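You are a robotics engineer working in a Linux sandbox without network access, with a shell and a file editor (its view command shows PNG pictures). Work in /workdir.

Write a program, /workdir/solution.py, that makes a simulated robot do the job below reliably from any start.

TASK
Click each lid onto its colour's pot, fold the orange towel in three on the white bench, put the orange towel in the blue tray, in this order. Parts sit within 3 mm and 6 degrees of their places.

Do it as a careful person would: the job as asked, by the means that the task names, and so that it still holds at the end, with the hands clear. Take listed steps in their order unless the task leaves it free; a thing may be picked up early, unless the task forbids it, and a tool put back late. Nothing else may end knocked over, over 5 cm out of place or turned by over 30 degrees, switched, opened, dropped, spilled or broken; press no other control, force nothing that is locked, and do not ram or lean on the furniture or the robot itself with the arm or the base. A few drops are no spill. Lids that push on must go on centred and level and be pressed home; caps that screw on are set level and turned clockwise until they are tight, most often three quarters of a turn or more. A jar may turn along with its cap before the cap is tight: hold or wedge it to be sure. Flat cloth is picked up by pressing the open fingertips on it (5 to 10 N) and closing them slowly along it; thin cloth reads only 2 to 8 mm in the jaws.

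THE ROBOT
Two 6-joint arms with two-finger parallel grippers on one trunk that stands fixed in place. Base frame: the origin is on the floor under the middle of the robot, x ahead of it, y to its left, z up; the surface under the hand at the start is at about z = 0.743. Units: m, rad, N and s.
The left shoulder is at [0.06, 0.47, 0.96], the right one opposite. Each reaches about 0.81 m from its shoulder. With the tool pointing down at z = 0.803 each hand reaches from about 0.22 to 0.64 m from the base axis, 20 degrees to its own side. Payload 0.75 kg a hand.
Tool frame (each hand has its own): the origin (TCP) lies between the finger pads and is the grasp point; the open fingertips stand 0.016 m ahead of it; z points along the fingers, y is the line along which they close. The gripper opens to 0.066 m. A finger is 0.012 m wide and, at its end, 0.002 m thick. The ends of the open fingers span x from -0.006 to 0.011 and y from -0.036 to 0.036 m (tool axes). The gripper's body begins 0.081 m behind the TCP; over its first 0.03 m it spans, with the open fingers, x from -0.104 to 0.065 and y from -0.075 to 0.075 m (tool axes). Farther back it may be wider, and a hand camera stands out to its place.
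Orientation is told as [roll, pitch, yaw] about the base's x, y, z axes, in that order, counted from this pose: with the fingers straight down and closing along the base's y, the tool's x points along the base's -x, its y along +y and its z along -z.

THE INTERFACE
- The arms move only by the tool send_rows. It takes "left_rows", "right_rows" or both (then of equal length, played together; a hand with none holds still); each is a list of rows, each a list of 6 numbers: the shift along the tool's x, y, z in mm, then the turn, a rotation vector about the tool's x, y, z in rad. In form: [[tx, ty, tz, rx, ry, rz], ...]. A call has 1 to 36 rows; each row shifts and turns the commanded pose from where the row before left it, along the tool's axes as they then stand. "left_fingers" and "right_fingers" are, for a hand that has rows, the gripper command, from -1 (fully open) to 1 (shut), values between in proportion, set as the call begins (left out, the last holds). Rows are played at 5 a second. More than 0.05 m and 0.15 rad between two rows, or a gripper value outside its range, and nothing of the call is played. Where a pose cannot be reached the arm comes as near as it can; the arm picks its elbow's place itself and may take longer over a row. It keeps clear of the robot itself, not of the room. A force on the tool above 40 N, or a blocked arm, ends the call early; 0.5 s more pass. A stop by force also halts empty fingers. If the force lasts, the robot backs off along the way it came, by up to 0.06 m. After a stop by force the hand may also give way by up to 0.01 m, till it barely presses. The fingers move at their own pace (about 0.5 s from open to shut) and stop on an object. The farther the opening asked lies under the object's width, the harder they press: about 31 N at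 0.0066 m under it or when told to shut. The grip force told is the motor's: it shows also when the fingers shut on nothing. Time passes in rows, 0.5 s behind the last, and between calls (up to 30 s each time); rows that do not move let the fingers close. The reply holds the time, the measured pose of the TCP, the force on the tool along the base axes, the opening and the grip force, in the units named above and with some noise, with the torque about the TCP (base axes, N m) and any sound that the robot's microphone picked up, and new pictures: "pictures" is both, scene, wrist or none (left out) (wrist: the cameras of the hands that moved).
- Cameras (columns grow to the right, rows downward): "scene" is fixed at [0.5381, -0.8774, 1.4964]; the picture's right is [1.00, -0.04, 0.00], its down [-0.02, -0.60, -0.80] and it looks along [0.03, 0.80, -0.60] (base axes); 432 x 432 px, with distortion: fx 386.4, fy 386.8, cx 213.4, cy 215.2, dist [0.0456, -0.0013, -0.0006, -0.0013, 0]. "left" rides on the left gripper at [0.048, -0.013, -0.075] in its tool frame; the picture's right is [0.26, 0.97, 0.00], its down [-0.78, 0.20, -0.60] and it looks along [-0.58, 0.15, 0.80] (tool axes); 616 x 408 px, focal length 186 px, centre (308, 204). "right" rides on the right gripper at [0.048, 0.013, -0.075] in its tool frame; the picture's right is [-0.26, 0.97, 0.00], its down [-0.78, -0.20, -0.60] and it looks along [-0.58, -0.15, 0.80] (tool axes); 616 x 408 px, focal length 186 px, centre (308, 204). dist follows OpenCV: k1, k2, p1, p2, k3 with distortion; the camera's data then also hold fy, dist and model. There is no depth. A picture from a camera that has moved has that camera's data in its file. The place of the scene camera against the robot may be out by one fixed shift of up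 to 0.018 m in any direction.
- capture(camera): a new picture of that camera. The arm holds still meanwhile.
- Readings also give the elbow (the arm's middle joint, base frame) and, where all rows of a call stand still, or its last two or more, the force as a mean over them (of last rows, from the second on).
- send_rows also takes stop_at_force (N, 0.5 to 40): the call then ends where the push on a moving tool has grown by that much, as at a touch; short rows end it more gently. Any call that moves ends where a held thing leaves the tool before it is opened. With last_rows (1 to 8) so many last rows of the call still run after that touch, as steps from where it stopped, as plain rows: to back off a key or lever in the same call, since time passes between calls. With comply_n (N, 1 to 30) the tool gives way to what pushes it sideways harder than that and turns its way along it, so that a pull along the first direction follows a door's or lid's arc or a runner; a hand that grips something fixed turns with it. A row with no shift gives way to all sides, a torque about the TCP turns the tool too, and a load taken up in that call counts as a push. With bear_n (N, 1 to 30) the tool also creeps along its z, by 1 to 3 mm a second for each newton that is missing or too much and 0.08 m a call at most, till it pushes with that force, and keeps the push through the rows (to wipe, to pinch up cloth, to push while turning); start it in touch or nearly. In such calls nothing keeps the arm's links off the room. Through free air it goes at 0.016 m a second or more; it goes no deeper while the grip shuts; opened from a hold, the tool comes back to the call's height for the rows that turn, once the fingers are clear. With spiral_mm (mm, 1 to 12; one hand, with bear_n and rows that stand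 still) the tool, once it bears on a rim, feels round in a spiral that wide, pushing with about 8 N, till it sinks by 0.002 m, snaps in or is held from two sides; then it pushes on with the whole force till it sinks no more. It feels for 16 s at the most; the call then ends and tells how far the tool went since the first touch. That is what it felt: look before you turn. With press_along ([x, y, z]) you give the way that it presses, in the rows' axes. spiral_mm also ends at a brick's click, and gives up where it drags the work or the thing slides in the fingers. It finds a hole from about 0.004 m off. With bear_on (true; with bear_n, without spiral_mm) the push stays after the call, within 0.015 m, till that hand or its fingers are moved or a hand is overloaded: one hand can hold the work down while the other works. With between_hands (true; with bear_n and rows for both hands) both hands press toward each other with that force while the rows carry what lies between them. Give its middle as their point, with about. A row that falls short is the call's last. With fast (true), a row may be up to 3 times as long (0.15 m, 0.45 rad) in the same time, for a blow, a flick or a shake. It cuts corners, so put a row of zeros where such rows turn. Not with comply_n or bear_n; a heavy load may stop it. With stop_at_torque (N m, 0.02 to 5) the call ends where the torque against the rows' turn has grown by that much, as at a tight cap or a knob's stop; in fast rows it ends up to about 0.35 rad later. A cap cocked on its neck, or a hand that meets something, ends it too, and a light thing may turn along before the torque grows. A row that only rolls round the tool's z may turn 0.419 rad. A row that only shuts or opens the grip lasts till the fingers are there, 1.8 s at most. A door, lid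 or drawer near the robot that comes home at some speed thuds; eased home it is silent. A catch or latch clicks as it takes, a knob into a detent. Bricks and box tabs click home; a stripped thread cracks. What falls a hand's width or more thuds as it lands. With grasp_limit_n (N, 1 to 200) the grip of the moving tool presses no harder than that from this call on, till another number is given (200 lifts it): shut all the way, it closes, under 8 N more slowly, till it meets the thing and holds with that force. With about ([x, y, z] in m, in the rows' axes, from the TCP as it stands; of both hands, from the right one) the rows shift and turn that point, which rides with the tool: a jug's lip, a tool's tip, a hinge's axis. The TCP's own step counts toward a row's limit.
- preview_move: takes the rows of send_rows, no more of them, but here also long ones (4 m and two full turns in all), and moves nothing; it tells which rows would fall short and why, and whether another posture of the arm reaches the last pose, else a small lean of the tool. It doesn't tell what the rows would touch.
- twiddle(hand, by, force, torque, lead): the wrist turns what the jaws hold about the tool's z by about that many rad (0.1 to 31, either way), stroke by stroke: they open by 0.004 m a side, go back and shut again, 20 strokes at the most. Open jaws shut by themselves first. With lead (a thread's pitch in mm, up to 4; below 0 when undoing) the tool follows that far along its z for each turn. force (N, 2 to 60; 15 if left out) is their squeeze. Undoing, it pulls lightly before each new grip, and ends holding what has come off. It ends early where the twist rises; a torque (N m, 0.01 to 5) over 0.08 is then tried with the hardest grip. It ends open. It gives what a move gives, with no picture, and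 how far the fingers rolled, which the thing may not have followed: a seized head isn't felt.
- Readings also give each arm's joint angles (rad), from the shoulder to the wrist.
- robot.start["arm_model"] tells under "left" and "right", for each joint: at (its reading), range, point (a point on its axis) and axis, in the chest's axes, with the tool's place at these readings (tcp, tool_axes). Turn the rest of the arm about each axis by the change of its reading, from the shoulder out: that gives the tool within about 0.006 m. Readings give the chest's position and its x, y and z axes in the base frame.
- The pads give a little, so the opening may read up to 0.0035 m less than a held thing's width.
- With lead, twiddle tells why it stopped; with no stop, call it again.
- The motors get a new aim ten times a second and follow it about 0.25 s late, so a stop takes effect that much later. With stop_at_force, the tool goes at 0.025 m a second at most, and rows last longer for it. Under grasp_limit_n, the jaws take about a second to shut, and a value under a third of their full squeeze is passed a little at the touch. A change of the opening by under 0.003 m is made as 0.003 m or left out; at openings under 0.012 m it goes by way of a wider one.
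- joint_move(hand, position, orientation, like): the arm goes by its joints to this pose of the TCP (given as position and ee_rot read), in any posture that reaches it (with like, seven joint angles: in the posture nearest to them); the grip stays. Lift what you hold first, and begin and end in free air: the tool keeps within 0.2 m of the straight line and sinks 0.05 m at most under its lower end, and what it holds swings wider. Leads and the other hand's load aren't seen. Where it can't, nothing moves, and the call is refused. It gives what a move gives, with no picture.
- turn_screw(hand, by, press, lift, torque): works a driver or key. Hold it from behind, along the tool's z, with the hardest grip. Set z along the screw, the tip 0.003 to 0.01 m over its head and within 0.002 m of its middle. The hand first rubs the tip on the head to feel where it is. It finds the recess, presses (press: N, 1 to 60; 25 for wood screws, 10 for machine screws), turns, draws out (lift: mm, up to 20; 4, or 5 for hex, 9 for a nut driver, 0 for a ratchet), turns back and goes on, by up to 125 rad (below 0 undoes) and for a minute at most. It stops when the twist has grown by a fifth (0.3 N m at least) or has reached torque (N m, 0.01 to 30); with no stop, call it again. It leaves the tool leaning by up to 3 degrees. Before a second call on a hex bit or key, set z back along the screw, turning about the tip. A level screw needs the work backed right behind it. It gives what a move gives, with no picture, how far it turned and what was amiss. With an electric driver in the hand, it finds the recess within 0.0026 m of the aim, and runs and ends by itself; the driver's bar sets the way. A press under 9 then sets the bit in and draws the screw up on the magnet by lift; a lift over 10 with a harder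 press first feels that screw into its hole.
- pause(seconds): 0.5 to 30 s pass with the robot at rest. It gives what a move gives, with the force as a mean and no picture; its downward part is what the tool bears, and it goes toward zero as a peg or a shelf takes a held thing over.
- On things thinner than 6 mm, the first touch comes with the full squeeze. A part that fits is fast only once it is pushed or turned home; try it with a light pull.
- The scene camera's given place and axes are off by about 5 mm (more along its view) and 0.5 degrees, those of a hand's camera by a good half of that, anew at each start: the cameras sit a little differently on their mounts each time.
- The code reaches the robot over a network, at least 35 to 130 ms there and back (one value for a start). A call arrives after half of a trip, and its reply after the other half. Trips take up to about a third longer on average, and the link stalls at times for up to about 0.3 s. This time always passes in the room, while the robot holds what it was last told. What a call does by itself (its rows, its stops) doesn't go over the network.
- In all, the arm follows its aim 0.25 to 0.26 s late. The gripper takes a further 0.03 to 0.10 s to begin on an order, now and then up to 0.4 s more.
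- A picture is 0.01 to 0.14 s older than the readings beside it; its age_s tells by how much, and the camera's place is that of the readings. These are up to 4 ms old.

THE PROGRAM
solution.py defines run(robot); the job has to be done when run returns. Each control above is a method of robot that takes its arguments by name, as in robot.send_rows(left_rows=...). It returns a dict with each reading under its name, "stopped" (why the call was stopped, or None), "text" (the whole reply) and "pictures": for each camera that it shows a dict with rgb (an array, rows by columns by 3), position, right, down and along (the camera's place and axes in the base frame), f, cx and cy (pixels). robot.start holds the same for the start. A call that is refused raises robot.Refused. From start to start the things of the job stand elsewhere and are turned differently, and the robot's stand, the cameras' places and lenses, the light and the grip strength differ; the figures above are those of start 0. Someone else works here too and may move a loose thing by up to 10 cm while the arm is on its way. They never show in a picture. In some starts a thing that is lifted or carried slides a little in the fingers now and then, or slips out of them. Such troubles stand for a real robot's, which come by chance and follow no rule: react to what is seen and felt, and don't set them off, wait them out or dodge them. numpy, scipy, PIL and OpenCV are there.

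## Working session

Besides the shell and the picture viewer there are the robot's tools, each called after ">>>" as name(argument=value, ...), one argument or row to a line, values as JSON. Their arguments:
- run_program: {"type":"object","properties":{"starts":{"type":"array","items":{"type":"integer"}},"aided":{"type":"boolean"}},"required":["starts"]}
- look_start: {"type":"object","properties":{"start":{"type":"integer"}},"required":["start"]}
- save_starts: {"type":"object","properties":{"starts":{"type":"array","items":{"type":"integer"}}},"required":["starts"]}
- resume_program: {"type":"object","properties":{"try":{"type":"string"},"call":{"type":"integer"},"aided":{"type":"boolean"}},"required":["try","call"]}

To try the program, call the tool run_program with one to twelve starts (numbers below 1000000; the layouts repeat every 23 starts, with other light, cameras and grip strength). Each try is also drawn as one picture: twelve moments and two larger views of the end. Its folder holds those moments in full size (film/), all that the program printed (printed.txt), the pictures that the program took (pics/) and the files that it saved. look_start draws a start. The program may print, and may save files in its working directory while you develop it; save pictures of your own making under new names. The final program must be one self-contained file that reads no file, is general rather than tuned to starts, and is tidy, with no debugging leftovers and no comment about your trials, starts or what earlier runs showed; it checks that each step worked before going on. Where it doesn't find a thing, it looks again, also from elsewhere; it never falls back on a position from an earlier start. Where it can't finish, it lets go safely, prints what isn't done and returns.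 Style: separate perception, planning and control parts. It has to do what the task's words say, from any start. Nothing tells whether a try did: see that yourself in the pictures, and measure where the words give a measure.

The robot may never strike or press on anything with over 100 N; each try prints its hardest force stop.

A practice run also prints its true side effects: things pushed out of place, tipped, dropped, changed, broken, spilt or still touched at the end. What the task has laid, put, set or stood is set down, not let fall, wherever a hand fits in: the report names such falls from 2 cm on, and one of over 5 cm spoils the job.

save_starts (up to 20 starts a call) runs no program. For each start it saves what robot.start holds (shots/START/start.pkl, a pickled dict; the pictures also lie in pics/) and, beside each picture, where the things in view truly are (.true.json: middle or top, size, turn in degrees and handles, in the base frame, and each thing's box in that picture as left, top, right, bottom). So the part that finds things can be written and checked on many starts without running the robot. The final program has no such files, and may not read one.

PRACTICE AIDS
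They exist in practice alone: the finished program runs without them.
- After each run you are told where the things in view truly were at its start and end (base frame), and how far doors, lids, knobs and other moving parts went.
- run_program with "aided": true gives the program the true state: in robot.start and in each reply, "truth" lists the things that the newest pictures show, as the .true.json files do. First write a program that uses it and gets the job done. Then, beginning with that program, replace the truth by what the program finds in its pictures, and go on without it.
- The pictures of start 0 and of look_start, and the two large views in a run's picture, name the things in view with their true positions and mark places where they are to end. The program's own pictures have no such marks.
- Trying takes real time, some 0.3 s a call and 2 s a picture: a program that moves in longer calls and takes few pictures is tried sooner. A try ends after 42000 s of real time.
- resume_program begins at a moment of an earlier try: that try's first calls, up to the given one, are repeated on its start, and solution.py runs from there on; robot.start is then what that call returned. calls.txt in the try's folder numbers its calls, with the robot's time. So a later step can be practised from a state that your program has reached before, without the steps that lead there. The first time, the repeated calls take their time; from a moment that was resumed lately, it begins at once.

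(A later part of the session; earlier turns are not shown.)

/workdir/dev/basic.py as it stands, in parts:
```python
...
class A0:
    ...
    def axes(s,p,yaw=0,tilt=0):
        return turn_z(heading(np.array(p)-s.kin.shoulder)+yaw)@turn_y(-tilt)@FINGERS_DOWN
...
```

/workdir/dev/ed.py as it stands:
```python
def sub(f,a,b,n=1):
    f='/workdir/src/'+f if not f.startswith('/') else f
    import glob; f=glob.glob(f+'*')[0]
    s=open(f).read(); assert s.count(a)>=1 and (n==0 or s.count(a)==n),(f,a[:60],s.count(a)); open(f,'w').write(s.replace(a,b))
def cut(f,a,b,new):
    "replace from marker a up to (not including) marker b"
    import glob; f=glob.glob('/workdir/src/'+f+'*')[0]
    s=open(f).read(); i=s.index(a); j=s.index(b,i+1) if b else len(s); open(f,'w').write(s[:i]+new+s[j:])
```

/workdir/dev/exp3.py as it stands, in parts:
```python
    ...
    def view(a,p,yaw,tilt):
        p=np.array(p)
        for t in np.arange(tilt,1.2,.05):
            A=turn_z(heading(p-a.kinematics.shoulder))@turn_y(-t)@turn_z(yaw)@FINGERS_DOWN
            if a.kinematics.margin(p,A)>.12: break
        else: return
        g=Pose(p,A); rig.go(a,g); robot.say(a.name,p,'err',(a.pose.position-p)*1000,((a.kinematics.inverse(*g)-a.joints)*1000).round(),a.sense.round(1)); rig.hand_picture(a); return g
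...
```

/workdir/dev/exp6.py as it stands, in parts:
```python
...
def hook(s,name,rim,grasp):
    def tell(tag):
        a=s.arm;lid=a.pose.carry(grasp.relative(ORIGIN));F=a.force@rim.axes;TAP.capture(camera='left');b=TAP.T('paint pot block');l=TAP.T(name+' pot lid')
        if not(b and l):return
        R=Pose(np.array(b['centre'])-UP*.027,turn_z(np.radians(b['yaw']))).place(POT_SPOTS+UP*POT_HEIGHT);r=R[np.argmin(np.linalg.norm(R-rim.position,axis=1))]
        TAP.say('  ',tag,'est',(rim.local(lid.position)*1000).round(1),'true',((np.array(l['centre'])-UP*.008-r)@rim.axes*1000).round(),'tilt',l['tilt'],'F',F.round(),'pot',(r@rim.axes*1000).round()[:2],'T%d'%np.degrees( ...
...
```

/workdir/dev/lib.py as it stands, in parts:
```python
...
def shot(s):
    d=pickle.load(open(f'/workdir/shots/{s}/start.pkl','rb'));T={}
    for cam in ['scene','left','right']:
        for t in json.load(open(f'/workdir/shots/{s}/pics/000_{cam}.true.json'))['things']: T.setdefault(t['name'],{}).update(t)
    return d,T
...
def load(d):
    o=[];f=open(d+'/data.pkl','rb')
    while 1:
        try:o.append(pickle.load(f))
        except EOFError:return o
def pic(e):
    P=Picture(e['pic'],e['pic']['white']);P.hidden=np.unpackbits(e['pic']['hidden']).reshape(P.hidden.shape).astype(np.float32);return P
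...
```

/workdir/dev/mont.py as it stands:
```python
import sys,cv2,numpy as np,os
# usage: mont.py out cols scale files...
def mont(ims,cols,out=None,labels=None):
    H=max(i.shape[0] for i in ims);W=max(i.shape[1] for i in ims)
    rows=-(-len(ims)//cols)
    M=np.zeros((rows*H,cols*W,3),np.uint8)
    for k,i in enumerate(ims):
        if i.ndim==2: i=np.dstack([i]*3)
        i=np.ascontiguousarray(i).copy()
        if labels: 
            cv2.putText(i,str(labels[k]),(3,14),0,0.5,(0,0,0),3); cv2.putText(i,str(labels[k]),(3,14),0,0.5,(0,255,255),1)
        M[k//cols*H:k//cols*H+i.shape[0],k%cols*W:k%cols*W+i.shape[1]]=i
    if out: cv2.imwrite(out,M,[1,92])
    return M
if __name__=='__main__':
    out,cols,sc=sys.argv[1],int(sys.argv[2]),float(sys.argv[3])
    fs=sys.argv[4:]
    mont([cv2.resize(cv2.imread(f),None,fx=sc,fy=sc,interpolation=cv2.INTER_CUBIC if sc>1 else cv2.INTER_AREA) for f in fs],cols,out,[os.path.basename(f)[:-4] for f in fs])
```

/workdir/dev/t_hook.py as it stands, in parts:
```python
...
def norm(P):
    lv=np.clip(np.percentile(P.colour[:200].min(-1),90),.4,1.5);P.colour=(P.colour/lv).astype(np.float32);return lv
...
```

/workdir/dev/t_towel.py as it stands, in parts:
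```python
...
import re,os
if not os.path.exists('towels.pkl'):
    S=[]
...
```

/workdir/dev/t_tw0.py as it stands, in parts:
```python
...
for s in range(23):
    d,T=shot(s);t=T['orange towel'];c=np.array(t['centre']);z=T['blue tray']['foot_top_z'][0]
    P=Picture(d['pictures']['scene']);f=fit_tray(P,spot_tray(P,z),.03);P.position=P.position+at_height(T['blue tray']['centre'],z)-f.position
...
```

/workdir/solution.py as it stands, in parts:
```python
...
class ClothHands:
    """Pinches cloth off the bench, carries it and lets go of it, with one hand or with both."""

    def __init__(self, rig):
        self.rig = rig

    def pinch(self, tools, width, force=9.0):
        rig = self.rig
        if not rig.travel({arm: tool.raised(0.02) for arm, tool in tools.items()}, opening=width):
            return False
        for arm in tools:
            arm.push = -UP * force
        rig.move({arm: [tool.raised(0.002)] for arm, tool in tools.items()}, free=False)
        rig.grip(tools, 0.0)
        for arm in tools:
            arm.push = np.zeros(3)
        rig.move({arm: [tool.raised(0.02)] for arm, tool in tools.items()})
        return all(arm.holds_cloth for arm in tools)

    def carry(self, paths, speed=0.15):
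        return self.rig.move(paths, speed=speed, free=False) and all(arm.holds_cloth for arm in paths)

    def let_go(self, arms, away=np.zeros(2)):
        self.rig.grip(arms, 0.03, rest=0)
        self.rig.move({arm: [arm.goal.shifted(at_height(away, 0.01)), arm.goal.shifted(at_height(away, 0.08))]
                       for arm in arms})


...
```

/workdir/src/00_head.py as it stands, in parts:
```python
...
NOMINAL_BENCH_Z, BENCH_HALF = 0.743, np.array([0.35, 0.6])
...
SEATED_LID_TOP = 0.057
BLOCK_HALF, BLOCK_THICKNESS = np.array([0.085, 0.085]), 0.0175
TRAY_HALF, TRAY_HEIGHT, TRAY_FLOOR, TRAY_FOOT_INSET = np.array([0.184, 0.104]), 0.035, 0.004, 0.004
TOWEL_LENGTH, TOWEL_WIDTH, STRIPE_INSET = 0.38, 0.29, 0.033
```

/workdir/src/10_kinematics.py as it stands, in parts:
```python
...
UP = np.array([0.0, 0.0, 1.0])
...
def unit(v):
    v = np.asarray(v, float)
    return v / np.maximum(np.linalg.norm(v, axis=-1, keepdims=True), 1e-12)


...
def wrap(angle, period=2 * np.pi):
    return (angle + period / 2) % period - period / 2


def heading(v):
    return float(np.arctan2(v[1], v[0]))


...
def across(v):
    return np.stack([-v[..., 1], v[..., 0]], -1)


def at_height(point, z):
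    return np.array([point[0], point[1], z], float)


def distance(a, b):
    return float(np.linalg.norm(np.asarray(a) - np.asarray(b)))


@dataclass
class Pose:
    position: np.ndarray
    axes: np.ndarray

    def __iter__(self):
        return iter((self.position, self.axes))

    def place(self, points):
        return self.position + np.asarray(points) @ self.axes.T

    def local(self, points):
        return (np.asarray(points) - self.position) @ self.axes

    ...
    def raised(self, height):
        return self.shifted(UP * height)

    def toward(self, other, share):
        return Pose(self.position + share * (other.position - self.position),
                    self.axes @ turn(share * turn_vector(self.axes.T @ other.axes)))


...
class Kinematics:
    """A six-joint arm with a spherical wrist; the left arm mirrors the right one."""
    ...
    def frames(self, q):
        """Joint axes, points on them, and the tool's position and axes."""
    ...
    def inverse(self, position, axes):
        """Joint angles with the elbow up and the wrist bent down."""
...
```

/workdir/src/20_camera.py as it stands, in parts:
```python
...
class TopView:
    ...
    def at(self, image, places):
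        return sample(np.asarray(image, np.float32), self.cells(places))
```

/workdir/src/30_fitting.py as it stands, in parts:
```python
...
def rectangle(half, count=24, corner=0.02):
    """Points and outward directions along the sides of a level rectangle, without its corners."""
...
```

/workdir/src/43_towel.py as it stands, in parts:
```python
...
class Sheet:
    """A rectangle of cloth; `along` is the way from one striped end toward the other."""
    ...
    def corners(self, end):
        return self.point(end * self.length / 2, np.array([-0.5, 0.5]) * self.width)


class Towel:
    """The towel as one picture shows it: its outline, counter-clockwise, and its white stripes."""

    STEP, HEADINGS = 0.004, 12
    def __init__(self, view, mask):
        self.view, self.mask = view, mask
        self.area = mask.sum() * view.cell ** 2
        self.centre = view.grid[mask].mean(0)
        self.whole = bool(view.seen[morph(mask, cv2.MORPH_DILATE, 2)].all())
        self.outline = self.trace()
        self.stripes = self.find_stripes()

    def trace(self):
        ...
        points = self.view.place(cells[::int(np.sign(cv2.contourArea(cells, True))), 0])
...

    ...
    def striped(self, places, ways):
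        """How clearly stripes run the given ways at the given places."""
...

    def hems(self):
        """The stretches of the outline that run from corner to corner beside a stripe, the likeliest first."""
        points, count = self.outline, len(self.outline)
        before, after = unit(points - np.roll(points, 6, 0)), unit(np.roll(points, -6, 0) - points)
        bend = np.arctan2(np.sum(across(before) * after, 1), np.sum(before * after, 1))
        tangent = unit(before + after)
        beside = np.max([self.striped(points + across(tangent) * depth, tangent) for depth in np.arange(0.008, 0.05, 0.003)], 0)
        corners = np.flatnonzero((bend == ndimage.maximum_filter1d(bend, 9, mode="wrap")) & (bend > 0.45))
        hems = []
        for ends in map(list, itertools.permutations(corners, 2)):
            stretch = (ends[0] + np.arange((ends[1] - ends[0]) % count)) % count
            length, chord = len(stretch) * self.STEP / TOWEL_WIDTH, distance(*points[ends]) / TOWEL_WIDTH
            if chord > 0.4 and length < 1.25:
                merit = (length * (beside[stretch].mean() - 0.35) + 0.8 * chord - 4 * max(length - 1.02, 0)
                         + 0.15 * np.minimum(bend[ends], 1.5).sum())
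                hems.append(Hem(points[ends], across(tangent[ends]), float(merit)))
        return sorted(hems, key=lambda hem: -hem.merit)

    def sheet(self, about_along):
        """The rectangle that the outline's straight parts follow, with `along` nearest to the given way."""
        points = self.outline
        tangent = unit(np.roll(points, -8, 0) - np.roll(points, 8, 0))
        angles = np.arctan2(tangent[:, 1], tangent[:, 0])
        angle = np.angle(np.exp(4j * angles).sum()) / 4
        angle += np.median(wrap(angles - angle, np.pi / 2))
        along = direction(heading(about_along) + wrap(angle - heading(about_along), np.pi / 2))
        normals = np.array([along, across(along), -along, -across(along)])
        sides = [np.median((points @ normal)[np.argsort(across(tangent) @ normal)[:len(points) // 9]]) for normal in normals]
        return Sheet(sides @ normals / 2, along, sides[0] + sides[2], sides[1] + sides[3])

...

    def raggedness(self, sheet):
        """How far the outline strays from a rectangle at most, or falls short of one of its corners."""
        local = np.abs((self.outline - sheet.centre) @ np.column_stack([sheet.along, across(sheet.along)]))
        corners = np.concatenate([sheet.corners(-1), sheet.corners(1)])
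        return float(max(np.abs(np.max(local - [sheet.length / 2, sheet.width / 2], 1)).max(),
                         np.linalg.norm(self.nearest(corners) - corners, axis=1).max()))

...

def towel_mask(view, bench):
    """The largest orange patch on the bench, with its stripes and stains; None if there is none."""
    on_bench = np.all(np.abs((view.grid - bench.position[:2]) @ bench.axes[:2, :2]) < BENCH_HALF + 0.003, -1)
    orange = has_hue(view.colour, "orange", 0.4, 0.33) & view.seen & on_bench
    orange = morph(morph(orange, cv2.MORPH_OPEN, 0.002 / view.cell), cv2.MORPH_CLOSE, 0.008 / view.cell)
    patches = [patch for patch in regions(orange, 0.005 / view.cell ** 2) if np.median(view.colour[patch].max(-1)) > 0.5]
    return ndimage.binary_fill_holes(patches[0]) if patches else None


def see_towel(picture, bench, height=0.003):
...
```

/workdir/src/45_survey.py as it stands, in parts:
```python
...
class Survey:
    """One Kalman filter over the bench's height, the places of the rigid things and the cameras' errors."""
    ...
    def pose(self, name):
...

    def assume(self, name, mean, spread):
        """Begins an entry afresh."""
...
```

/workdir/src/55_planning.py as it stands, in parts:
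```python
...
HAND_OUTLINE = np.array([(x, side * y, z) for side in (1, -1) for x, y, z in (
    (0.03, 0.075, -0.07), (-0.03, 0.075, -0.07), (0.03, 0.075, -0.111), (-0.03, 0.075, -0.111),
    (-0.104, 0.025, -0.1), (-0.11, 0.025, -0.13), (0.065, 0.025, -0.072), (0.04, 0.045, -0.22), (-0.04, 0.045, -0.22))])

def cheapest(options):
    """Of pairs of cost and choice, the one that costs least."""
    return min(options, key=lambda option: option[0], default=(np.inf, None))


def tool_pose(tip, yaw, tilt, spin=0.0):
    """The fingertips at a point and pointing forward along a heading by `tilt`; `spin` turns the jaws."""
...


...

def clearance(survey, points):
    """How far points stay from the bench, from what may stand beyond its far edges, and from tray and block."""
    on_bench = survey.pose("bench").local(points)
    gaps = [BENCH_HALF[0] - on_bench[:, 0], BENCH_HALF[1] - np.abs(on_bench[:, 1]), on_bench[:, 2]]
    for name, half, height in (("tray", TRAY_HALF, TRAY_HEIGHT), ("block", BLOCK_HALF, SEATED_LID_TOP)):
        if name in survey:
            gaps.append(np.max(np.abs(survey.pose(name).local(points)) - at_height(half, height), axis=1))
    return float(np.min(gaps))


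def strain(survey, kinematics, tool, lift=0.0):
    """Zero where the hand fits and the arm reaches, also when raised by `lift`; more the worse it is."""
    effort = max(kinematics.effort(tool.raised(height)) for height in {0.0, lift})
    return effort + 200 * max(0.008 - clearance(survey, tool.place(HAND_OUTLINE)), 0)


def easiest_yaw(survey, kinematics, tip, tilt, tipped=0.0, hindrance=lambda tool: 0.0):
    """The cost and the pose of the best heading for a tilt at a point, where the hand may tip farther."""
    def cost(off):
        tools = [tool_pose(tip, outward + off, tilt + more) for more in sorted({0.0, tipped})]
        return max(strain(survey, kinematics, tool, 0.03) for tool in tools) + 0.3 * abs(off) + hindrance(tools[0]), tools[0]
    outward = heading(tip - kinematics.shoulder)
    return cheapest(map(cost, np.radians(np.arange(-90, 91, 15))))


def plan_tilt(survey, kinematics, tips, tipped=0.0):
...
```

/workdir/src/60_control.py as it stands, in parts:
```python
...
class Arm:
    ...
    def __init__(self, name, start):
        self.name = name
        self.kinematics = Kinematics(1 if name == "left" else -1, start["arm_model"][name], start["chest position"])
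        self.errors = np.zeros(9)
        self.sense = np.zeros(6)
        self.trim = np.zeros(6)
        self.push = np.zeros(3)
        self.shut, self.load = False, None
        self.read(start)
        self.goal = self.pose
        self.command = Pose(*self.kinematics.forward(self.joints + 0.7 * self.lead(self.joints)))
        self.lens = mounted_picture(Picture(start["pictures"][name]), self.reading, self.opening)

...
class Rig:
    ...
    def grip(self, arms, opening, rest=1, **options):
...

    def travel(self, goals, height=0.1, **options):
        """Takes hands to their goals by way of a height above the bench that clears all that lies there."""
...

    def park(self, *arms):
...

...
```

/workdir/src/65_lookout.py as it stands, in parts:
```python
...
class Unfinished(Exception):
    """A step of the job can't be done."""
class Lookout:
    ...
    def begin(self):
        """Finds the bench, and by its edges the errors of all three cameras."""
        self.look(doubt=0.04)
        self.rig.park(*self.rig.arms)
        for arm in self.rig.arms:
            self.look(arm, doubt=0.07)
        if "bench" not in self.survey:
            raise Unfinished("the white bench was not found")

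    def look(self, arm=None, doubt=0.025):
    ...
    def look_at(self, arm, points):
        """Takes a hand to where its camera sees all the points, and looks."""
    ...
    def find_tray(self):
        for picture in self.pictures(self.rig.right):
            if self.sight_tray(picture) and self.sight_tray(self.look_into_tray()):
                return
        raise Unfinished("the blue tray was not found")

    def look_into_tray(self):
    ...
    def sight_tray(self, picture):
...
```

```bash
cd /workdir/dev && cat > ../src/57_cloth_planning.py <<'E'
# ======================================================================================
# Planning: moves with pinched cloth
# ======================================================================================

PINCH_WIDTH, PINCH_INSET, CORNER_INSET, RELEASE_WIDTH = 0.052, 0.004, 0.02, 0.016
RELEASE_HEIGHT, SWEEP, DRAG = 0.012, 0.04, 0.03
STOW_INSET, STOW_WIDTH = 0.01, 0.06


@dataclass
class Pull:
    """One hand's part in a move: where it pinches, along which heading its jaws close, and where it goes.

    Each row of `way` holds x, y, the height above the bench and how far the hand has turned. The jaws open
    before the last two rows, which stroke the pinched edge out flat and take the hand away.
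    """
    point: np.ndarray
    line: float
    way: list
    width: float = 0.0


@dataclass
class ClothMove:
    """For each hand that takes part, its poses from the pinch on."""
    paths: dict
    width: float


def stop(place, height, turned=0.0):
    return [*place, height, turned]


def release_way(place, height, forward, turned=0.0):
    return [stop(place, height, turned), stop(place + SWEEP * forward, height, turned),
            stop(place + SWEEP * forward, height + 0.07, turned)]


def least_leaning(survey, kinematics, poses, opening):
    """Of poses that lean more and more, the first without strain, else the least strained; with its cost."""
    options = []
    for lean, tool in poses:
        burden = strain(survey, kinematics, tool) + 200 * max(0.004 - finger_clearance(survey, tool, opening), 0)
        options.append((burden + 0.15 * lean, tool))
        if burden == 0:
            break
    return cheapest(options)


def pull_options(survey, kinematics, pull):
    """The ways in which one arm can make a pull: for each, its cost and its poses from the pinch on."""
    start = at_height(pull.point, survey.bench_z)
    pinches = []
    for skew, flip in itertools.product(np.radians([0, 15, -15, 30, -30, 45, -45, 65, -65]), (-1, 1)):
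        yaw = pull.line + skew + flip * np.pi / 2
        cost, tool = least_leaning(survey, kinematics, ((tilt, tool_pose(start + UP * 0.005 * np.sin(tilt), yaw, tilt))
                                                        for tilt in np.radians(np.arange(0, 49, 6))), pull.width)
        pinches.append((cost + 1.5 * skew ** 2 + 0.1 * abs(wrap(yaw - heading(start - kinematics.shoulder))), yaw, tool))
    options = []
    for cost, yaw, tool in sorted(pinches, key=lambda pinch: pinch[0])[:4]:
        poses = [tool]
        for x, y, height, turned in pull.way:
            tip = np.array([x, y, survey.bench_z + height])
            outward = heading(tip - kinematics.shoulder)
            burden, tool = least_leaning(survey, kinematics, ((tilt, tool_pose(tip, outward, tilt, yaw + turned - outward))
                                                              for tilt in np.radians(np.arange(0, 81, 6))), RELEASE_WIDTH)
            unwinds = np.abs(kinematics.inverse(*tool) - kinematics.inverse(*poses[-1])).max() > np.pi
            cost += burden + 20 * unwinds
            poses.append(tool)
        options.append((cost, poses))
    return options


def crowding(kinematics, tools):
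    """Zero where two arms keep clear of each other; more the nearer they come."""
    balls = []
    for arm, tool in zip(kinematics, tools):
        elbow, wrist = arm.frames(arm.inverse(*tool))[1][2:4]
        links = np.r_[np.linspace(elbow, wrist, 7), np.linspace(wrist, tool.place([0, 0, -0.02]), 5)]
        balls.append(np.r_[np.c_[links, np.full(len(links), 0.045)], np.c_[tool.place(HAND_OUTLINE), np.full(len(HAND_OUTLINE), 0.015)]])
    one, other = balls[0][:, None], balls[1]
    return 100 * max(0.025 - np.min(np.linalg.norm((one - other)[..., :3], axis=-1) - (one + other)[..., 3]), 0)


def plan_pulls(survey, pulls):
    """The cost and the move for one arm's pull, or for the pulls that both make together."""
    plans = []
    for options in itertools.product(*[pull_options(survey, arm.kinematics, pull) for arm, pull in pulls.items()]):
        costs, paths = zip(*options)
        crowd = sum(crowding([arm.kinematics for arm in pulls], tools) for tools in zip(*paths) if len(tools) == 2)
        plans.append((sum(costs) + crowd, ClothMove(dict(zip(pulls, paths)), max(pull.width for pull in pulls.values()))))
    return cheapest(plans)


def plan_site(survey, shoulders):
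    """Where the towel is to lie with its first fold made: clear of tray and block, and near both shoulders."""
    bench, length = survey.pose("bench"), TOWEL_LENGTH * 2 / 3
    edge = rectangle(np.array([length / 2 + 0.03, TOWEL_WIDTH / 2]), 10, 0)[0]
    options = []
    for margin, aside in itertools.product(np.arange(0.03, 0.1, 0.01), np.arange(-0.4, 0.4, 0.005)):
        site = Sheet(bench.place([margin + length / 2 - BENCH_HALF[0], aside, 0])[:2], bench.axes[:2, 0], length, TOWEL_WIDTH)
        points = np.c_[site.point(*edge.T[:2]), np.full(len(edge), survey.bench_z)]
        gaps = [outside(survey.pose(name), half, points).min() for name, half in (("tray", TRAY_HALF), ("block", BLOCK_HALF))
                if name in survey]
        reaches = [np.linalg.norm(site.corners(1) - shoulder[:2], axis=1).min() for shoulder in shoulders]
        options.append((sum(max(reach - 0.5, 0) ** 2 + 12 * max(reach - 0.68, 0) for reach in reaches) + 0.1 * abs(margin - 0.07)
                        + sum(0.3 * max(0.08 - gap, 0) + 2 * max(0.055 - gap, 0) + 30 * max(0.02 - gap, 0) for gap in gaps), site))
    return cheapest(options)[1]


def laying_pulls(hem, site, sense):
    """Lifts the towel by the ends of a hem till it hangs, draws two thirds of it out over the site and folds
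    the last third back. With a `sense` of 1 the hem's first end goes to the right; the right pull comes first."""
    held = PINCH_INSET + PINCH_WIDTH / 2
    hanging = TOWEL_LENGTH - held
    points, lines = (hem.holds + PINCH_INSET * hem.inward)[::sense], hem.inward[::sense]
    turned = wrap(heading(across(site.along)) - heading(points[1] - points[0]))
    profile = [(-DRAG - 0.01, hanging + 0.07), (-DRAG, hanging), (hanging - 0.043, 0.1), (site.length - 0.013, 0.1),
               (site.length - 0.06, 0.06)]
    pulls = []
    for point, line, aside in zip(points, lines, np.array([-0.5, 0.5]) * min(hem.span, TOWEL_WIDTH - 2 * CORNER_INSET)):
        def place(ahead):
            return site.point(ahead - site.length / 2, aside)
        angle = turned + wrap(heading(site.along) - heading(line) - turned, np.pi)
        way = [stop(point, 0.09), stop((point + place(0)) / 2, 0.8 * hanging, 0.5 * angle)]
        way += [stop(place(ahead), height, angle) for ahead, height in profile]
        way += release_way(place(TOWEL_LENGTH / 3 + held + 0.01), RELEASE_HEIGHT, -site.along, angle)
        pulls.append(Pull(point, heading(line), way, PINCH_WIDTH))
    return pulls


def folding_pulls(towel, sheet):
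    """Carries the free hem over onto the first crease, in an arc low enough not to drag the rest along."""
    pulls = []
    for aside in np.array([-1, 1]) * (sheet.width / 2 - CORNER_INSET):
        hem, crease = towel.crossings(sheet, aside)
        point, end = hem + PINCH_INSET * sheet.along, crease - (PINCH_INSET + PINCH_WIDTH) * sheet.along
        radius = distance(point, end) / 2
        way = [stop(point + share * (end - point), rise * radius) for share, rise in ((0.1, 0.45), (0.5, 0.88), (0.85, 0.55))]
        pulls.append(Pull(point, heading(sheet.along), way + release_way(end, RELEASE_HEIGHT + 0.003, sheet.along), PINCH_WIDTH))
    return pulls


def shifting_pull(point, line, end, height):
    """Takes a point of the cloth to another place at the given height, and the rest of it along."""
    forward = unit(end - point)
    way = [stop(point, height), stop(end - 0.5 * height * forward, height)] + release_way(end, 0.025, 0.1 * forward)
    return Pull(point, line, way, PINCH_WIDTH)


def stowing_pull(sheet, end, tray, sense):
    """Peels the folded towel up by one open end, turns it as it hangs and lays it along the tray."""
    inward, forward = -end * across(sheet.along), sense * tray.axes[:2, 0]
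    point, hanging = sheet.point(0, end * (sheet.width / 2 - STOW_INSET)), TOWEL_WIDTH - STOW_INSET - STOW_WIDTH / 2
    turned = wrap(heading(-forward) - heading(inward))
    foot, aloft = tray.position[:2] - TOWEL_WIDTH / 2 * forward, hanging + TRAY_HEIGHT + 0.03
    way = [stop(point + 0.02 * inward, 0.08), stop(point + 0.12 * inward, 0.22), stop(point + 0.16 * inward, aloft),
           stop((point + foot) / 2, aloft, turned / 2), stop(foot, aloft, turned), stop(foot - 0.012 * forward, hanging + 0.005, turned),
           stop(foot + (hanging - 0.035) * forward, 0.07, turned)]
    return Pull(point, heading(inward), way + release_way(foot + hanging * forward, TRAY_FLOOR + RELEASE_HEIGHT + 0.003, 0.8 * forward, turned),
                STOW_WIDTH)


E
cat > ../src/75_hands.py <<'E'
# ======================================================================================
# Control: the towel
# ======================================================================================

class ClothHands:
    """Pinches cloth off the bench, carries it and lets go of it, with one hand or with both."""

    PRESS, SPEED = 8.0, 0.14

    def __init__(self, rig):
        self.rig = rig

    def pinch(self, move):
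        rig, tools = self.rig, {arm: poses[0] for arm, poses in move.paths.items()}
        rig.park(*rig.arms)
        if not rig.travel({arm: tool.raised(0.025) for arm, tool in tools.items()}, opening=move.width):
            return False
        rig.move({arm: [tool.raised(0.012)] for arm, tool in tools.items()}, free=False)
        for arm in tools:
            arm.push = -UP * self.PRESS
        rig.move({arm: [tool] for arm, tool in tools.items()}, free=False)
        rig.grip(tools, 0.0)
        for arm in tools:
            arm.push = np.zeros(3)
        rig.move({arm: [tool.raised(0.015)] for arm, tool in tools.items()})
        if all(arm.holds_cloth for arm in tools):
            return True
        self.let_go({arm: [tool.raised(0.08)] for arm, tool in tools.items()})
        return False

    def carry(self, move):
        """Sets the cloth down at the end of its way even if a hand loses it; False if one does."""
        ways = {arm: poses[1:-2] for arm, poses in move.paths.items()}
        if not self.rig.move(ways, speed=self.SPEED, free=False):
            self.rig.move({arm: poses[-2:] for arm, poses in ways.items()}, speed=self.SPEED, free=False)
        kept = all(arm.holds_cloth for arm in ways)
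        self.let_go({arm: poses[-2:] for arm, poses in move.paths.items()})
        return kept

    def let_go(self, ways):
        self.rig.grip(ways, RELEASE_WIDTH, rest=0)
        self.rig.move(ways, speed=0.08)


class TowelJob:
    """Shakes the towel out, folds it like a letter and lays it in the tray; it looks after every move."""

    MOVES, FEASIBLE = 16, 5.0

    def __init__(self, lookout):
        self.lookout, self.rig, self.survey = lookout, lookout.rig, lookout.survey
        self.hands, self.arms = ClothHands(self.rig), (self.rig.right, self.rig.left)
        self.folds, self.lays = 0, 0

    def run(self):
        for _ in range(self.MOVES):
            towel = self.find()
            site = plan_site(self.survey, [arm.kinematics.shoulder for arm in self.arms])
            sheet = self.folds and towel.folded_sheet(self.folds, site.along, 0.02 + 0.003 * self.lays)
            if not sheet:
                self.folds = 0
                self.lay(towel, site)
            elif self.folds == 1:
                self.fold(towel, sheet)
            elif towel.lies_in(self.survey.pose("tray")):
                return
            else:
                self.stow(sheet)
        raise Unfinished("the towel is not in the tray" if self.folds == 2 else "the towel is neither folded nor in the tray")

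    def find(self):
        """The whole towel, seen from near by."""
        self.rig.park(*self.arms)
        overview = self.lookout.look()
        self.lookout.sight_tray(overview)
        for picture in itertools.chain([overview], *map(self.lookout.pictures, self.arms)):
            towel = see_towel(picture, self.survey.pose("bench"))
            for margin in (0.03, 0.05, 0.08):
                if towel and not (towel.whole and margin > 0.03):
                    arm = self.nearer_arm(towel.centre)
                    self.rig.park(self.rig.other(arm))
                    towel = see_towel(self.lookout.look_at(arm, towel.surround(margin)), self.survey.pose("bench"))
            if towel:
                return towel
        raise Unfinished("the orange towel was not found")

    def nearer_arm(self, place):
        return min(self.arms, key=lambda arm: distance(arm.kinematics.shoulder[:2], place))

    def plan(self, pulls):
        return plan_pulls(self.survey, dict(zip(self.arms, pulls)))

    def lay(self, towel, site):
        hem = towel.hem()
        cost, move = cheapest(self.plan(laying_pulls(hem, site, sense)) for sense in (1, -1))
        if cost > self.FEASIBLE + self.plan(laying_pulls(site.hem(), site, -1))[0]:
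            return self.shift(towel, hem, site)
        self.lays += 1
        if self.hands.pinch(move) and self.hands.carry(move) and hem.clean:
            self.folds = 1

    def shift(self, towel, hem, site):
        """Brings the towel to where both hands reach its hem."""
        point = towel.inmost(towel.centre)
        end = site.centre + 0.5 * (point - hem.holds.mean(0))
        height = 0.3 if towel.touches(self.survey.pose("tray")) else 0.02
        move = cheapest(plan_pulls(self.survey, {arm: shifting_pull(point, heading(across(point - arm.kinematics.shoulder[:2])), end, height)})
                        for arm in self.arms)[1]
        if self.hands.pinch(move):
            self.hands.carry(move)

    def fold(self, towel, sheet):
        move = self.plan(folding_pulls(towel, sheet))[1]
        if self.hands.pinch(move):
            self.folds = 2
            self.hands.carry(move)

    def stow(self, sheet):
        self.lookout.sight_tray(self.lookout.look_into_tray())
        tray = self.survey.pose("tray")
        move = cheapest(plan_pulls(self.survey, {arm: stowing_pull(sheet, end, tray, sense)})
                        for arm, end, sense in itertools.product(self.arms, (-1, 1), (-1, 1)))[1]
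        if self.hands.pinch(move):
            self.hands.carry(move)


E
python - <<'E'
from ed import *
cut('43','@dataclass\nclass Hem','@dataclass\nclass Sheet','''@dataclass
class Hem:
    """What looks like a striped end of the towel: a hold near each of its corners, counter-clockwise, the way
    into the cloth at each, the length of cloth between them, and whether it lies out straight and whole."""
    holds: np.ndarray
    inward: np.ndarray
    span: float
    clean: bool


''')
sub('43','''np.array([-0.5, 0.5]) * self.width)
''','''np.array([-0.5, 0.5]) * self.width)

    def hem(self):
        span = self.width - 2 * CORNER_INSET
        return Hem(self.point(-self.length / 2, np.array([0.5, -0.5]) * span), np.array([self.along] * 2), span, True)
''')
sub('43','''        self.outline = self.trace()
''','''        self.depth = ndimage.distance_transform_edt(mask) * view.cell
        self.outline = self.trace()
''')
cut('43','    def hems(self)','    def sheet(','''    def hem(self):
        """The likeliest stretch of the outline to run from corner to corner beside a stripe."""
        points, count = self.outline, len(self.outline)
        before, after = unit(points - np.roll(points, 6, 0)), unit(np.roll(points, -6, 0) - points)
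        bend = np.arctan2(np.sum(across(before) * after, 1), np.sum(before * after, 1))
        tangent = unit(before + after)
        beside = np.max([self.striped(points + across(tangent) * depth, tangent) for depth in np.arange(0.008, 0.05, 0.003)], 0)
        corners = np.flatnonzero(bend == ndimage.maximum_filter1d(bend, 9, mode="wrap"))
        options = []
        for ends in map(list, itertools.permutations(corners[np.argsort(-bend[corners])[:12]], 2)):
            stretch = (ends[0] + np.arange((ends[1] - ends[0]) % count + 1)) % count
            length, chord = len(stretch) * self.STEP / TOWEL_WIDTH, distance(*points[ends]) / TOWEL_WIDTH
            merit = (length * (beside[stretch].mean() - 0.35) + 0.8 * chord - 4 * max(length - 1.04, 0)
                     - 10 * max(0.5 - chord, 0) + 0.15 * np.minimum(bend[ends], 1.5).sum())
            options.append((-merit, stretch))
        stretch = cheapest(options)[1]
        steps, holds, inward = zip(*[self.hold(points[stretch[::sense]], sense) for sense in (1, -1)])
        clean = abs(distance(*points[stretch[[0, -1]]]) - TOWEL_WIDTH) < 0.03 and beside[stretch].mean() > 0.75
        return Hem(np.array(holds), np.array(inward), (len(stretch) - sum(steps)) * self.STEP, bool(clean))

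    def hold(self, points, sense):
        """The first place from a corner on where a finger finds cloth: its number, its point, the way inward."""
        for step in range(round(CORNER_INSET / self.STEP), 13):
            inward = sense * across(unit(points[step + 8] - points[step - 2]))
            if self.view.at(self.depth, points[step] + (PINCH_INSET + PINCH_WIDTH / 2) * inward) > 0.008:
                break
        return step, points[step], inward

''')
sub('43','''    def raggedness(''','''    def crossings(self, sheet, aside):
        """Where a line along the rectangle, this far from its middle, enters the cloth and leaves it."""
        line = sheet.point(np.arange(-0.25, 0.25, 0.001), aside)
        return line[np.flatnonzero(self.view.at(self.mask, line) > 0.5)[[0, -1]]]

    def inmost(self, place):
        """The point nearest to a place that has room for both fingers on the cloth."""
        points = self.view.grid[self.depth >= min(0.04, self.depth.max())]
        return points[np.linalg.norm(points - place, axis=1).argmin()]

    def surround(self, margin):
        points = self.outline[::5] + margin * unit(self.outline[::5] - self.centre)
        return np.c_[points, np.full(len(points), self.view.z)]

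    def lies_in(self, tray):
        return bool(outside(tray, TRAY_HALF, self.surround(0)).max() < 0)

    def touches(self, tray):
        return bool(outside(tray, TRAY_HALF, self.surround(0)).min() < 0)

    def folded_sheet(self, folds, about_along, slack):
        """The towel's rectangle if it looks as it should with one fold or with two; else None."""
        sheet = self.sheet(about_along)
        if folds == 2 and sheet.length > sheet.width:
            sheet = self.sheet(across(sheet.along))
        misses = [abs(sheet.length - TOWEL_LENGTH * (3 - folds) / 3), abs(sheet.width - TOWEL_WIDTH), self.raggedness(sheet)]
        return sheet if max(misses) < slack else None

    def raggedness(''')
sub('43','''def towel_mask(''','''def outside(box, half, points):
    """How far points lie outside a level rectangle, seen from above; below zero inside it."""
    return np.max(np.abs(box.local(points)[..., :2]) - half, axis=-1)


def towel_mask(''')
cut('55','def clearance(','def strain(','''def clearance(survey, points):
    """How far points stay from the bench, from what may stand beyond its far edges, from the robot's own stand,
    and from tray and block."""
    on_bench = survey.pose("bench").local(points)
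    gaps = [BENCH_HALF[0] - on_bench[:, 0], BENCH_HALF[1] - np.abs(on_bench[:, 1]), on_bench[:, 2],
            np.maximum(points[:, 0] - STAND_FRONT, points[:, 2] - STAND_TOP)]
    for name, half, height in OBSTACLES:
        if name in survey:
            gaps.append(np.maximum(outside(survey.pose(name), half, points), on_bench[:, 2] - height))
    return float(np.min(gaps))


def finger_clearance(survey, tool, opening):
    """How far the fingers stay from the block and from the tray's wall, on whichever side of it they are."""
    points = tool.place(FINGER_OUTLINE + np.sign(FINGER_OUTLINE) * [0, opening / 2, 0])
    gaps = [np.inf]
    for name, half, height in OBSTACLES:
        if name in survey:
            beside = outside(survey.pose(name), half, points)
            beside = -beside - 2 * TRAY_FOOT_INSET if name == "tray" and beside[0] < 0 else beside
            gaps.append(np.maximum(beside, points[:, 2] - survey.bench_z - height).min())
    return float(min(gaps))


''')
sub('55','''

def cheapest(''','''FINGER_OUTLINE = np.array([(0.003 + x * (0.004 + 0.28 * back), y * (0.002 + 0.33 * back), 0.016 - back)
                           for back in np.linspace(0, 0.07, 8) for x in (-1, 1) for y in (-1, 1)])
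OBSTACLES = (("tray", TRAY_HALF, TRAY_HEIGHT), ("block", BLOCK_HALF, SEATED_LID_TOP))
STAND_FRONT, STAND_TOP = 0.17, 0.825


def cheapest(''')
sub('57','''for name, half in (("tray", TRAY_HALF), ("block", BLOCK_HALF))
                if name in survey]''','''for name, half, _ in OBSTACLES if name in survey]''')
E
cat > t_plan.py <<'E'
from lib import *
import time
class A:
    def __init__(s,n,d): s.name=n;s.kinematics=Kinematics(1 if n=='left' else -1,d['arm_model'][n],d['chest position'])
def world(s):
    d,T=shot(s%23);S=Survey();tr=T['blue tray'];z=tr['foot_top_z'][0];S.assume('height',[z],[.001]);yaw=np.radians(tr['yaw']+90)
    S.assume('tray',tr['centre'][:2]+[yaw],[1]*3);b=T['paint pot block'];S.assume('block',b['centre'][:2]+[np.radians(b['yaw'])],[1]*3)
    c=T['white bench']['top'][:2] if 'white bench' in T else list(S.pose('tray').place([.12,.37,0])[:2]);S.assume('bench',c+[yaw],[1]*3)
    return S,[A('right',d),A('left',d)]
tl=lambda m:' '.join(a.name[0]+str([round(np.degrees(np.arccos(min(1,-p.axes[2,2])))) for p in P]).replace(' ','') for a,P in m.paths.items())
if __name__=='__main__':
  ims=[]
  for name,e in pickle.load(open('towels.pkl','rb'))[:16]:
    S,arms=world(int(name));t0=time.time();t=see_towel(pic(e),S.pose('bench'));h=t.hem();site=plan_site(S,[a.kinematics.shoulder for a in arms])
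    P=lambda pulls:plan_pulls(S,dict(zip(arms,pulls)))
    c,m=cheapest(P(laying_pulls(h,site,k)) for k in(1,-1));c0,m0=P(laying_pulls(site.hem(),site,-1))
    sh=site.centre+.5*(t.centre-h.holds.mean(0))-t.centre;h2=copy.copy(h);h2.holds=h.holds+sh;c2,m2=cheapest(P(laying_pulls(h2,site,k)) for k in(1,-1))
    f=Sheet(site.point(.04,0),site.along,.127,.29);cs,ms=cheapest(plan_pulls(S,{a:stowing_pull(f,en,S.pose('tray'),se)}) for a in arms for en in(-1,1) for se in(-1,1))
    print(int(name)%23,site.centre,'span %.2f heap %.1f shifted %.1f ideal %.1f stow %.1f'%(h.span,c,c2,c0,cs),*([tl(m0),tl(ms)] if name in('10','22','12') else []),'%.1fs'%(time.time()-t0))
E
python t_plan.py
```

```text
10 [ 0.386 -0.02 ] span 0.22 heap 16.1 shifted 1.0 ideal 0.4 stow 0.2 r[0,0,0,0,0,6,0,0,0,0,0] l[0,0,0,0,0,18,6,0,0,0,0] r[0,0,12,30,0,0,0,0,0,0,0] 1.1s
12 [0.471 0.001] span 0.18 heap 54.0 shifted 19.4 ideal 0.7 stow 0.3 r[0,0,0,12,0,30,18,6,0,0,0] l[0,0,0,6,0,36,24,12,0,0,0] r[0,0,30,48,0,0,0,0,0,6,12] 1.2s
15 [0.396 0.047] span 0.21 heap 18.8 shifted 6.3 ideal 0.4 stow 0.3 1.0s
19 [0.407 0.07 ] span 0.22 heap 2.9 shifted 0.7 ideal 0.5 stow 0.3 1.1s
22 [0.357 0.264] span 0.17 heap 32.0 shifted 19.8 ideal 5.5 stow 0.3 r[24,18,36,54,42,60,48,42,36,30,30] l[0,0,0,0,0,0,0,0,0,0,0] l[0,0,0,0,6,54,54,0,0,0,0] 1.3s
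4 [0.4   0.009] span 0.23 heap 15.0 shifted 19.1 ideal 0.4 stow 0.2 1.1s
5 [0.377 0.02 ] span 0.16 heap 30.3 shifted 28.0 ideal 0.8 stow 0.2 1.1s
7 [ 0.408 -0.004] span 0.17 heap 44.9 shifted 26.9 ideal 0.4 stow 0.2 1.1s
0 [0.381 0.114] span 0.23 heap 9.3 shifted 10.3 ideal 0.6 stow 0.4 1.0s
4 [0.4   0.009] span 0.22 heap 17.6 shifted 16.0 ideal 0.4 stow 0.2 1.1s
7 [ 0.408 -0.004] span 0.18 heap 41.9 shifted 23.0 ideal 0.4 stow 0.2 1.1s
10 [ 0.386 -0.02 ] span 0.22 heap 16.0 shifted 1.0 ideal 0.4 stow 0.2 1.1s
13 [0.398 0.087] span 0.20 heap 9.5 shifted 3.5 ideal 0.5 stow 0.3 1.1s
14 [0.372 0.016] span 0.22 heap 20.7 shifted 1.8 ideal 1.3 stow 0.2 1.1s
18 [0.422 0.032] span 0.22 heap 20.9 shifted 17.7 ideal 0.5 stow 0.3 1.1s
21 [0.388 0.008] span 0.20 heap 20.5 shifted 10.7 ideal 0.4 stow 0.2 1.1s
```

```bash
cd /workdir/dev && cat > t.py <<'E'
from t_plan import *
for name,e in [pickle.load(open('towels.pkl','rb'))[i] for i in (0,5,6,8)]:
    S,arms=world(int(name));t=see_towel(pic(e),S.pose('bench'));h=t.hem();site=plan_site(S,[a.kinematics.shoulder for a in arms])
    P=lambda pulls:plan_pulls(S,dict(zip(arms,pulls)))
    for sh in (0,site.centre+.5*(t.centre-h.holds.mean(0))-t.centre):
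        h2=copy.copy(h);h2.holds=h.holds+sh;c,m=P(laying_pulls(h2,site,1));print(name,round(c,1),h2.holds.ravel(),[round(np.degrees(heading(i))) for i in h.inward],tl(m))
        for a,p in m.paths.items(): print('  ',np.round([strain(S,a.kinematics,x) for x in p],1),a.kinematics.inverse(*p[0]).round(2))
        print('  crowd',np.round([crowding([a.kinematics for a in arms],x) for x in zip(*m.paths.values())],1))
E
python t.py
```

```text
10 16.1 [ 0.469 -0.155  0.57   0.016] [116, 180] r[0,0,0,0,0,12,0,0,0,0,0] l[30,30,12,6,0,24,6,0,0,0,0]
   [0 0 0 0 0 0 0 0 0 0 0] [ 0.66  0.85  1.26  0.    1.02 -0.05]
   [0. 0. 0. 0. 0. 0. 0. 0. 0. 0. 0.] [ 0.72  1.12  0.82  0.05  0.69 -0.1 ]
  crowd [0.6 1.1 3.  0.8 1.7 0.  0.6 1.7 1.7 1.7 1.7]
10 1.0 [ 0.359 -0.124  0.46   0.047] [116, 180] r[0,0,0,0,0,12,0,0,0,0,0] l[0,6,0,6,0,18,6,0,0,0,0]
   [0 0 0 0 0 0 0 0 0 0 0] [0.86 0.69 1.6  0.   0.85 0.67]
   [0 0 0 0 0 0 0 0 0 0 0] [ 0.81  1.07  0.82 -0.    1.25  2.38]
  crowd [0.  0.  0.5 0.  0.  0.  0.  0.  0.  0.  0. ]
4 15.0 [ 0.472 -0.121  0.616 -0.001] [88, -167] r[0,0,0,6,0,18,6,0,0,0,0] l[48,48,18,0,0,24,6,0,0,0,0]
   [0 0 0 0 0 0 0 0 0 0 0] [0.7  0.94 1.09 0.   1.11 0.48]
   [1.2 0.  0.  0.  0.  0.  0.  0.  0.  0.  0. ] [ 0.75  1.18  0.84 -0.46  0.33  0.57]
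  crowd [2.8 1.7 3.2 0.  0.9 0.  0.  0.9 0.9 0.9 0.9]
4 22.3 [ 0.339 -0.076  0.483  0.043] [88, -167] r[0,0,0,6,0,18,6,0,0,0,0] l[12,12,0,0,0,24,6,0,0,0,0]
   [0 0 0 0 0 0 0 0 0 0 0] [0.95 0.76 1.46 0.   0.93 0.73]
   [0 0 0 0 0 0 0 0 0 0 0] [ 0.79  0.99  1.    0.01  0.94 -0.03]
  crowd [3.3 3.4 4.3 0.7 1.7 0.  1.1 1.7 1.7 1.7 1.7]
5 34.6 [ 0.383 -0.182  0.504 -0.084] [117, 124] r[0,0,0,18,0,18,6,0,0,0,0] l[48,42,18,0,0,24,6,0,0,0,0]
   [0 0 0 0 0 0 0 0 0 0 0] [0.73 0.62 1.72 0.   0.8  0.26]
   [0.1 0.  0.  0.  0.  0.  0.  0.  0.  0.  0. ] [ 0.99  1.12  0.94 -0.86  0.44  1.12]
  crowd [3.6 3.2 4.4 2.9 2.6 1.9 3.3 2.6 2.6 2.6 2.6]
5 28.0 [ 0.336 -0.067  0.457  0.03 ] [117, 124] r[0,0,0,18,0,18,6,0,0,0,0] l[12,6,0,0,0,18,6,0,0,0,0]
   [0 0 0 0 0 0 0 0 0 0 0] [0.97 0.76 1.43 0.   0.95 0.5 ]
   [0. 0. 0. 0. 0. 0. 0. 0. 0. 0. 0.] [ 0.9   1.06  0.85 -0.21  1.17  1.31]
  crowd [5.9 4.1 4.2 0.  2.3 0.  1.7 2.3 2.3 2.3 2.3]
23 14.0 [0.329 0.036 0.499 0.041] [26, 129] r[0,6,12,24,12,36,24,12,6,0,0] l[30,12,0,0,0,0,0,0,0,0,0]
   [0. 0. 0. 0. 0. 0. 0. 0. 0. 0. 0.] [1.07 1.05 0.85 0.   1.24 2.19]
   [0.2 0.  0.  0.  0.  0.  0.  0.  0.  0.  0. ] [ 0.94  1.13  0.78 -0.56  1.17  1.57]
  crowd [7.6 2.8 2.5 0.  0.  0.  0.  0.  0.  0.  0. ]
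23 26.1 [0.298 0.092 0.468 0.097] [26, 129] r[30,12,18,24,12,36,24,12,6,0,0] l[0,0,0,0,0,0,0,0,0,0,0]
   [0 0 0 0 0 0 0 0 0 0 0] [ 1.    1.11  0.82  0.56  1.12 -1.51]
   [0 0 0 0 0 0 0 0 0 0 0] [ 0.73  0.95  1.07 -0.    1.13  1.41]
  crowd [3.7 1.2 0.4 0.  0.  0.  0.  0.  0.  0.  0. ]
```

```bash
cd /workdir/dev && python - <<'E'
from ed import *
cut('57','def crowding(','def plan_site(','''def arm_balls(kinematics, tool):
    """Balls that fill the forearm and the hand: for each, its centre and its radius."""
    elbow, wrist = kinematics.frames(kinematics.inverse(*tool))[1][2:4]
    return np.r_[np.c_[np.linspace(elbow, wrist, 8), np.full(8, 0.04)], np.c_[tool.place(HAND_BALLS[:, :3]), HAND_BALLS[:, 3]]]


def crowding(one, other):
    """Zero where the balls of two arms keep clear of each other all along their paths; more the nearer they come."""
    one, other = one[:, :, None], other[:, None]
    gaps = np.min(np.linalg.norm((one - other)[..., :3], axis=-1) - (one + other)[..., 3], axis=(1, 2))
    return 100 * np.maximum(0.02 - gaps, 0).sum()


def plan_pulls(survey, pulls):
    """The cost and the move for one arm's pull, or for the pulls that both make together."""
    plans = []
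    for options in itertools.product(*[pull_options(survey, arm.kinematics, pull) for arm, pull in pulls.items()]):
        costs, paths, balls = zip(*options)
        move = ClothMove(dict(zip(pulls, paths)), max(pull.width for pull in pulls.values()))
        plans.append((sum(costs) + (crowding(*balls) if len(balls) == 2 else 0), move))
    return cheapest(plans)


''')
sub('57','''        options.append((cost, poses))''','''        passed = [a.toward(b, share) for a, b in zip(poses, poses[1:]) for share in (0, 0.33, 0.67)]
        options.append((cost, poses, np.array([arm_balls(kinematics, pose) for pose in passed])))''')
sub('57','pinch[0])[:4]','pinch[0])[:10]')
sub('55','OBSTACLES = (','''HAND_BALLS = np.array([(0, 0, -0.02, 0.04), (0, 0.045, -0.085, 0.038), (0, -0.045, -0.085, 0.038), (0, 0, -0.14, 0.042),
                       (-0.078, 0, -0.11, 0.036), (0.045, 0, -0.08, 0.026)])
OBSTACLES = (''')
E
python t_plan.py
```

```text
10 [ 0.386 -0.02 ] span 0.22 heap 1.2 shifted 0.4 ideal 0.4 stow 0.2 r[0,0,0,0,0,6,0,0,0,0,0] l[0,0,0,0,0,18,6,0,0,0,0] r[0,0,12,30,0,0,0,0,0,0,0] 2.4s
12 [0.471 0.001] span 0.18 heap 53.2 shifted 28.3 ideal 0.7 stow 0.3 r[0,0,0,12,0,30,18,6,0,0,0] l[0,0,0,6,0,36,24,12,0,0,0] r[0,0,30,48,0,0,0,0,0,6,12] 2.7s
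15 [0.396 0.047] span 0.21 heap 3.8 shifted 0.6 ideal 0.4 stow 0.3 2.4s
19 [0.407 0.07 ] span 0.22 heap 1.2 shifted 0.6 ideal 0.5 stow 0.3 2.5s
22 [0.357 0.264] span 0.17 heap 32.0 shifted 19.8 ideal 5.5 stow 0.3 r[24,18,36,54,42,60,48,42,36,30,30] l[0,0,0,0,0,0,0,0,0,0,0] l[0,0,0,0,6,54,54,0,0,0,0] 2.8s
4 [0.4   0.009] span 0.23 heap 2.8 shifted 1.5 ideal 0.4 stow 0.2 2.4s
5 [0.377 0.02 ] span 0.16 heap 4.5 shifted 9.5 ideal 0.7 stow 0.2 2.4s
7 [ 0.408 -0.004] span 0.17 heap 23.8 shifted 15.6 ideal 0.4 stow 0.2 2.5s
0 [0.381 0.114] span 0.23 heap 7.5 shifted 2.6 ideal 0.6 stow 0.4 2.4s
4 [0.4   0.009] span 0.22 heap 3.7 shifted 2.2 ideal 0.4 stow 0.2 2.4s
7 [ 0.408 -0.004] span 0.18 heap 45.6 shifted 9.5 ideal 0.4 stow 0.2 2.4s
10 [ 0.386 -0.02 ] span 0.22 heap 1.2 shifted 0.4 ideal 0.4 stow 0.2 2.4s
13 [0.398 0.087] span 0.20 heap 2.9 shifted 0.7 ideal 0.5 stow 0.3 2.5s
14 [0.372 0.016] span 0.22 heap 1.1 shifted 0.4 ideal 0.9 stow 0.2 2.5s
18 [0.422 0.032] span 0.22 heap 8.5 shifted 2.6 ideal 0.5 stow 0.3 2.6s
21 [0.388 0.008] span 0.20 heap 1.1 shifted 0.6 ideal 0.4 stow 0.2 2.4s
```

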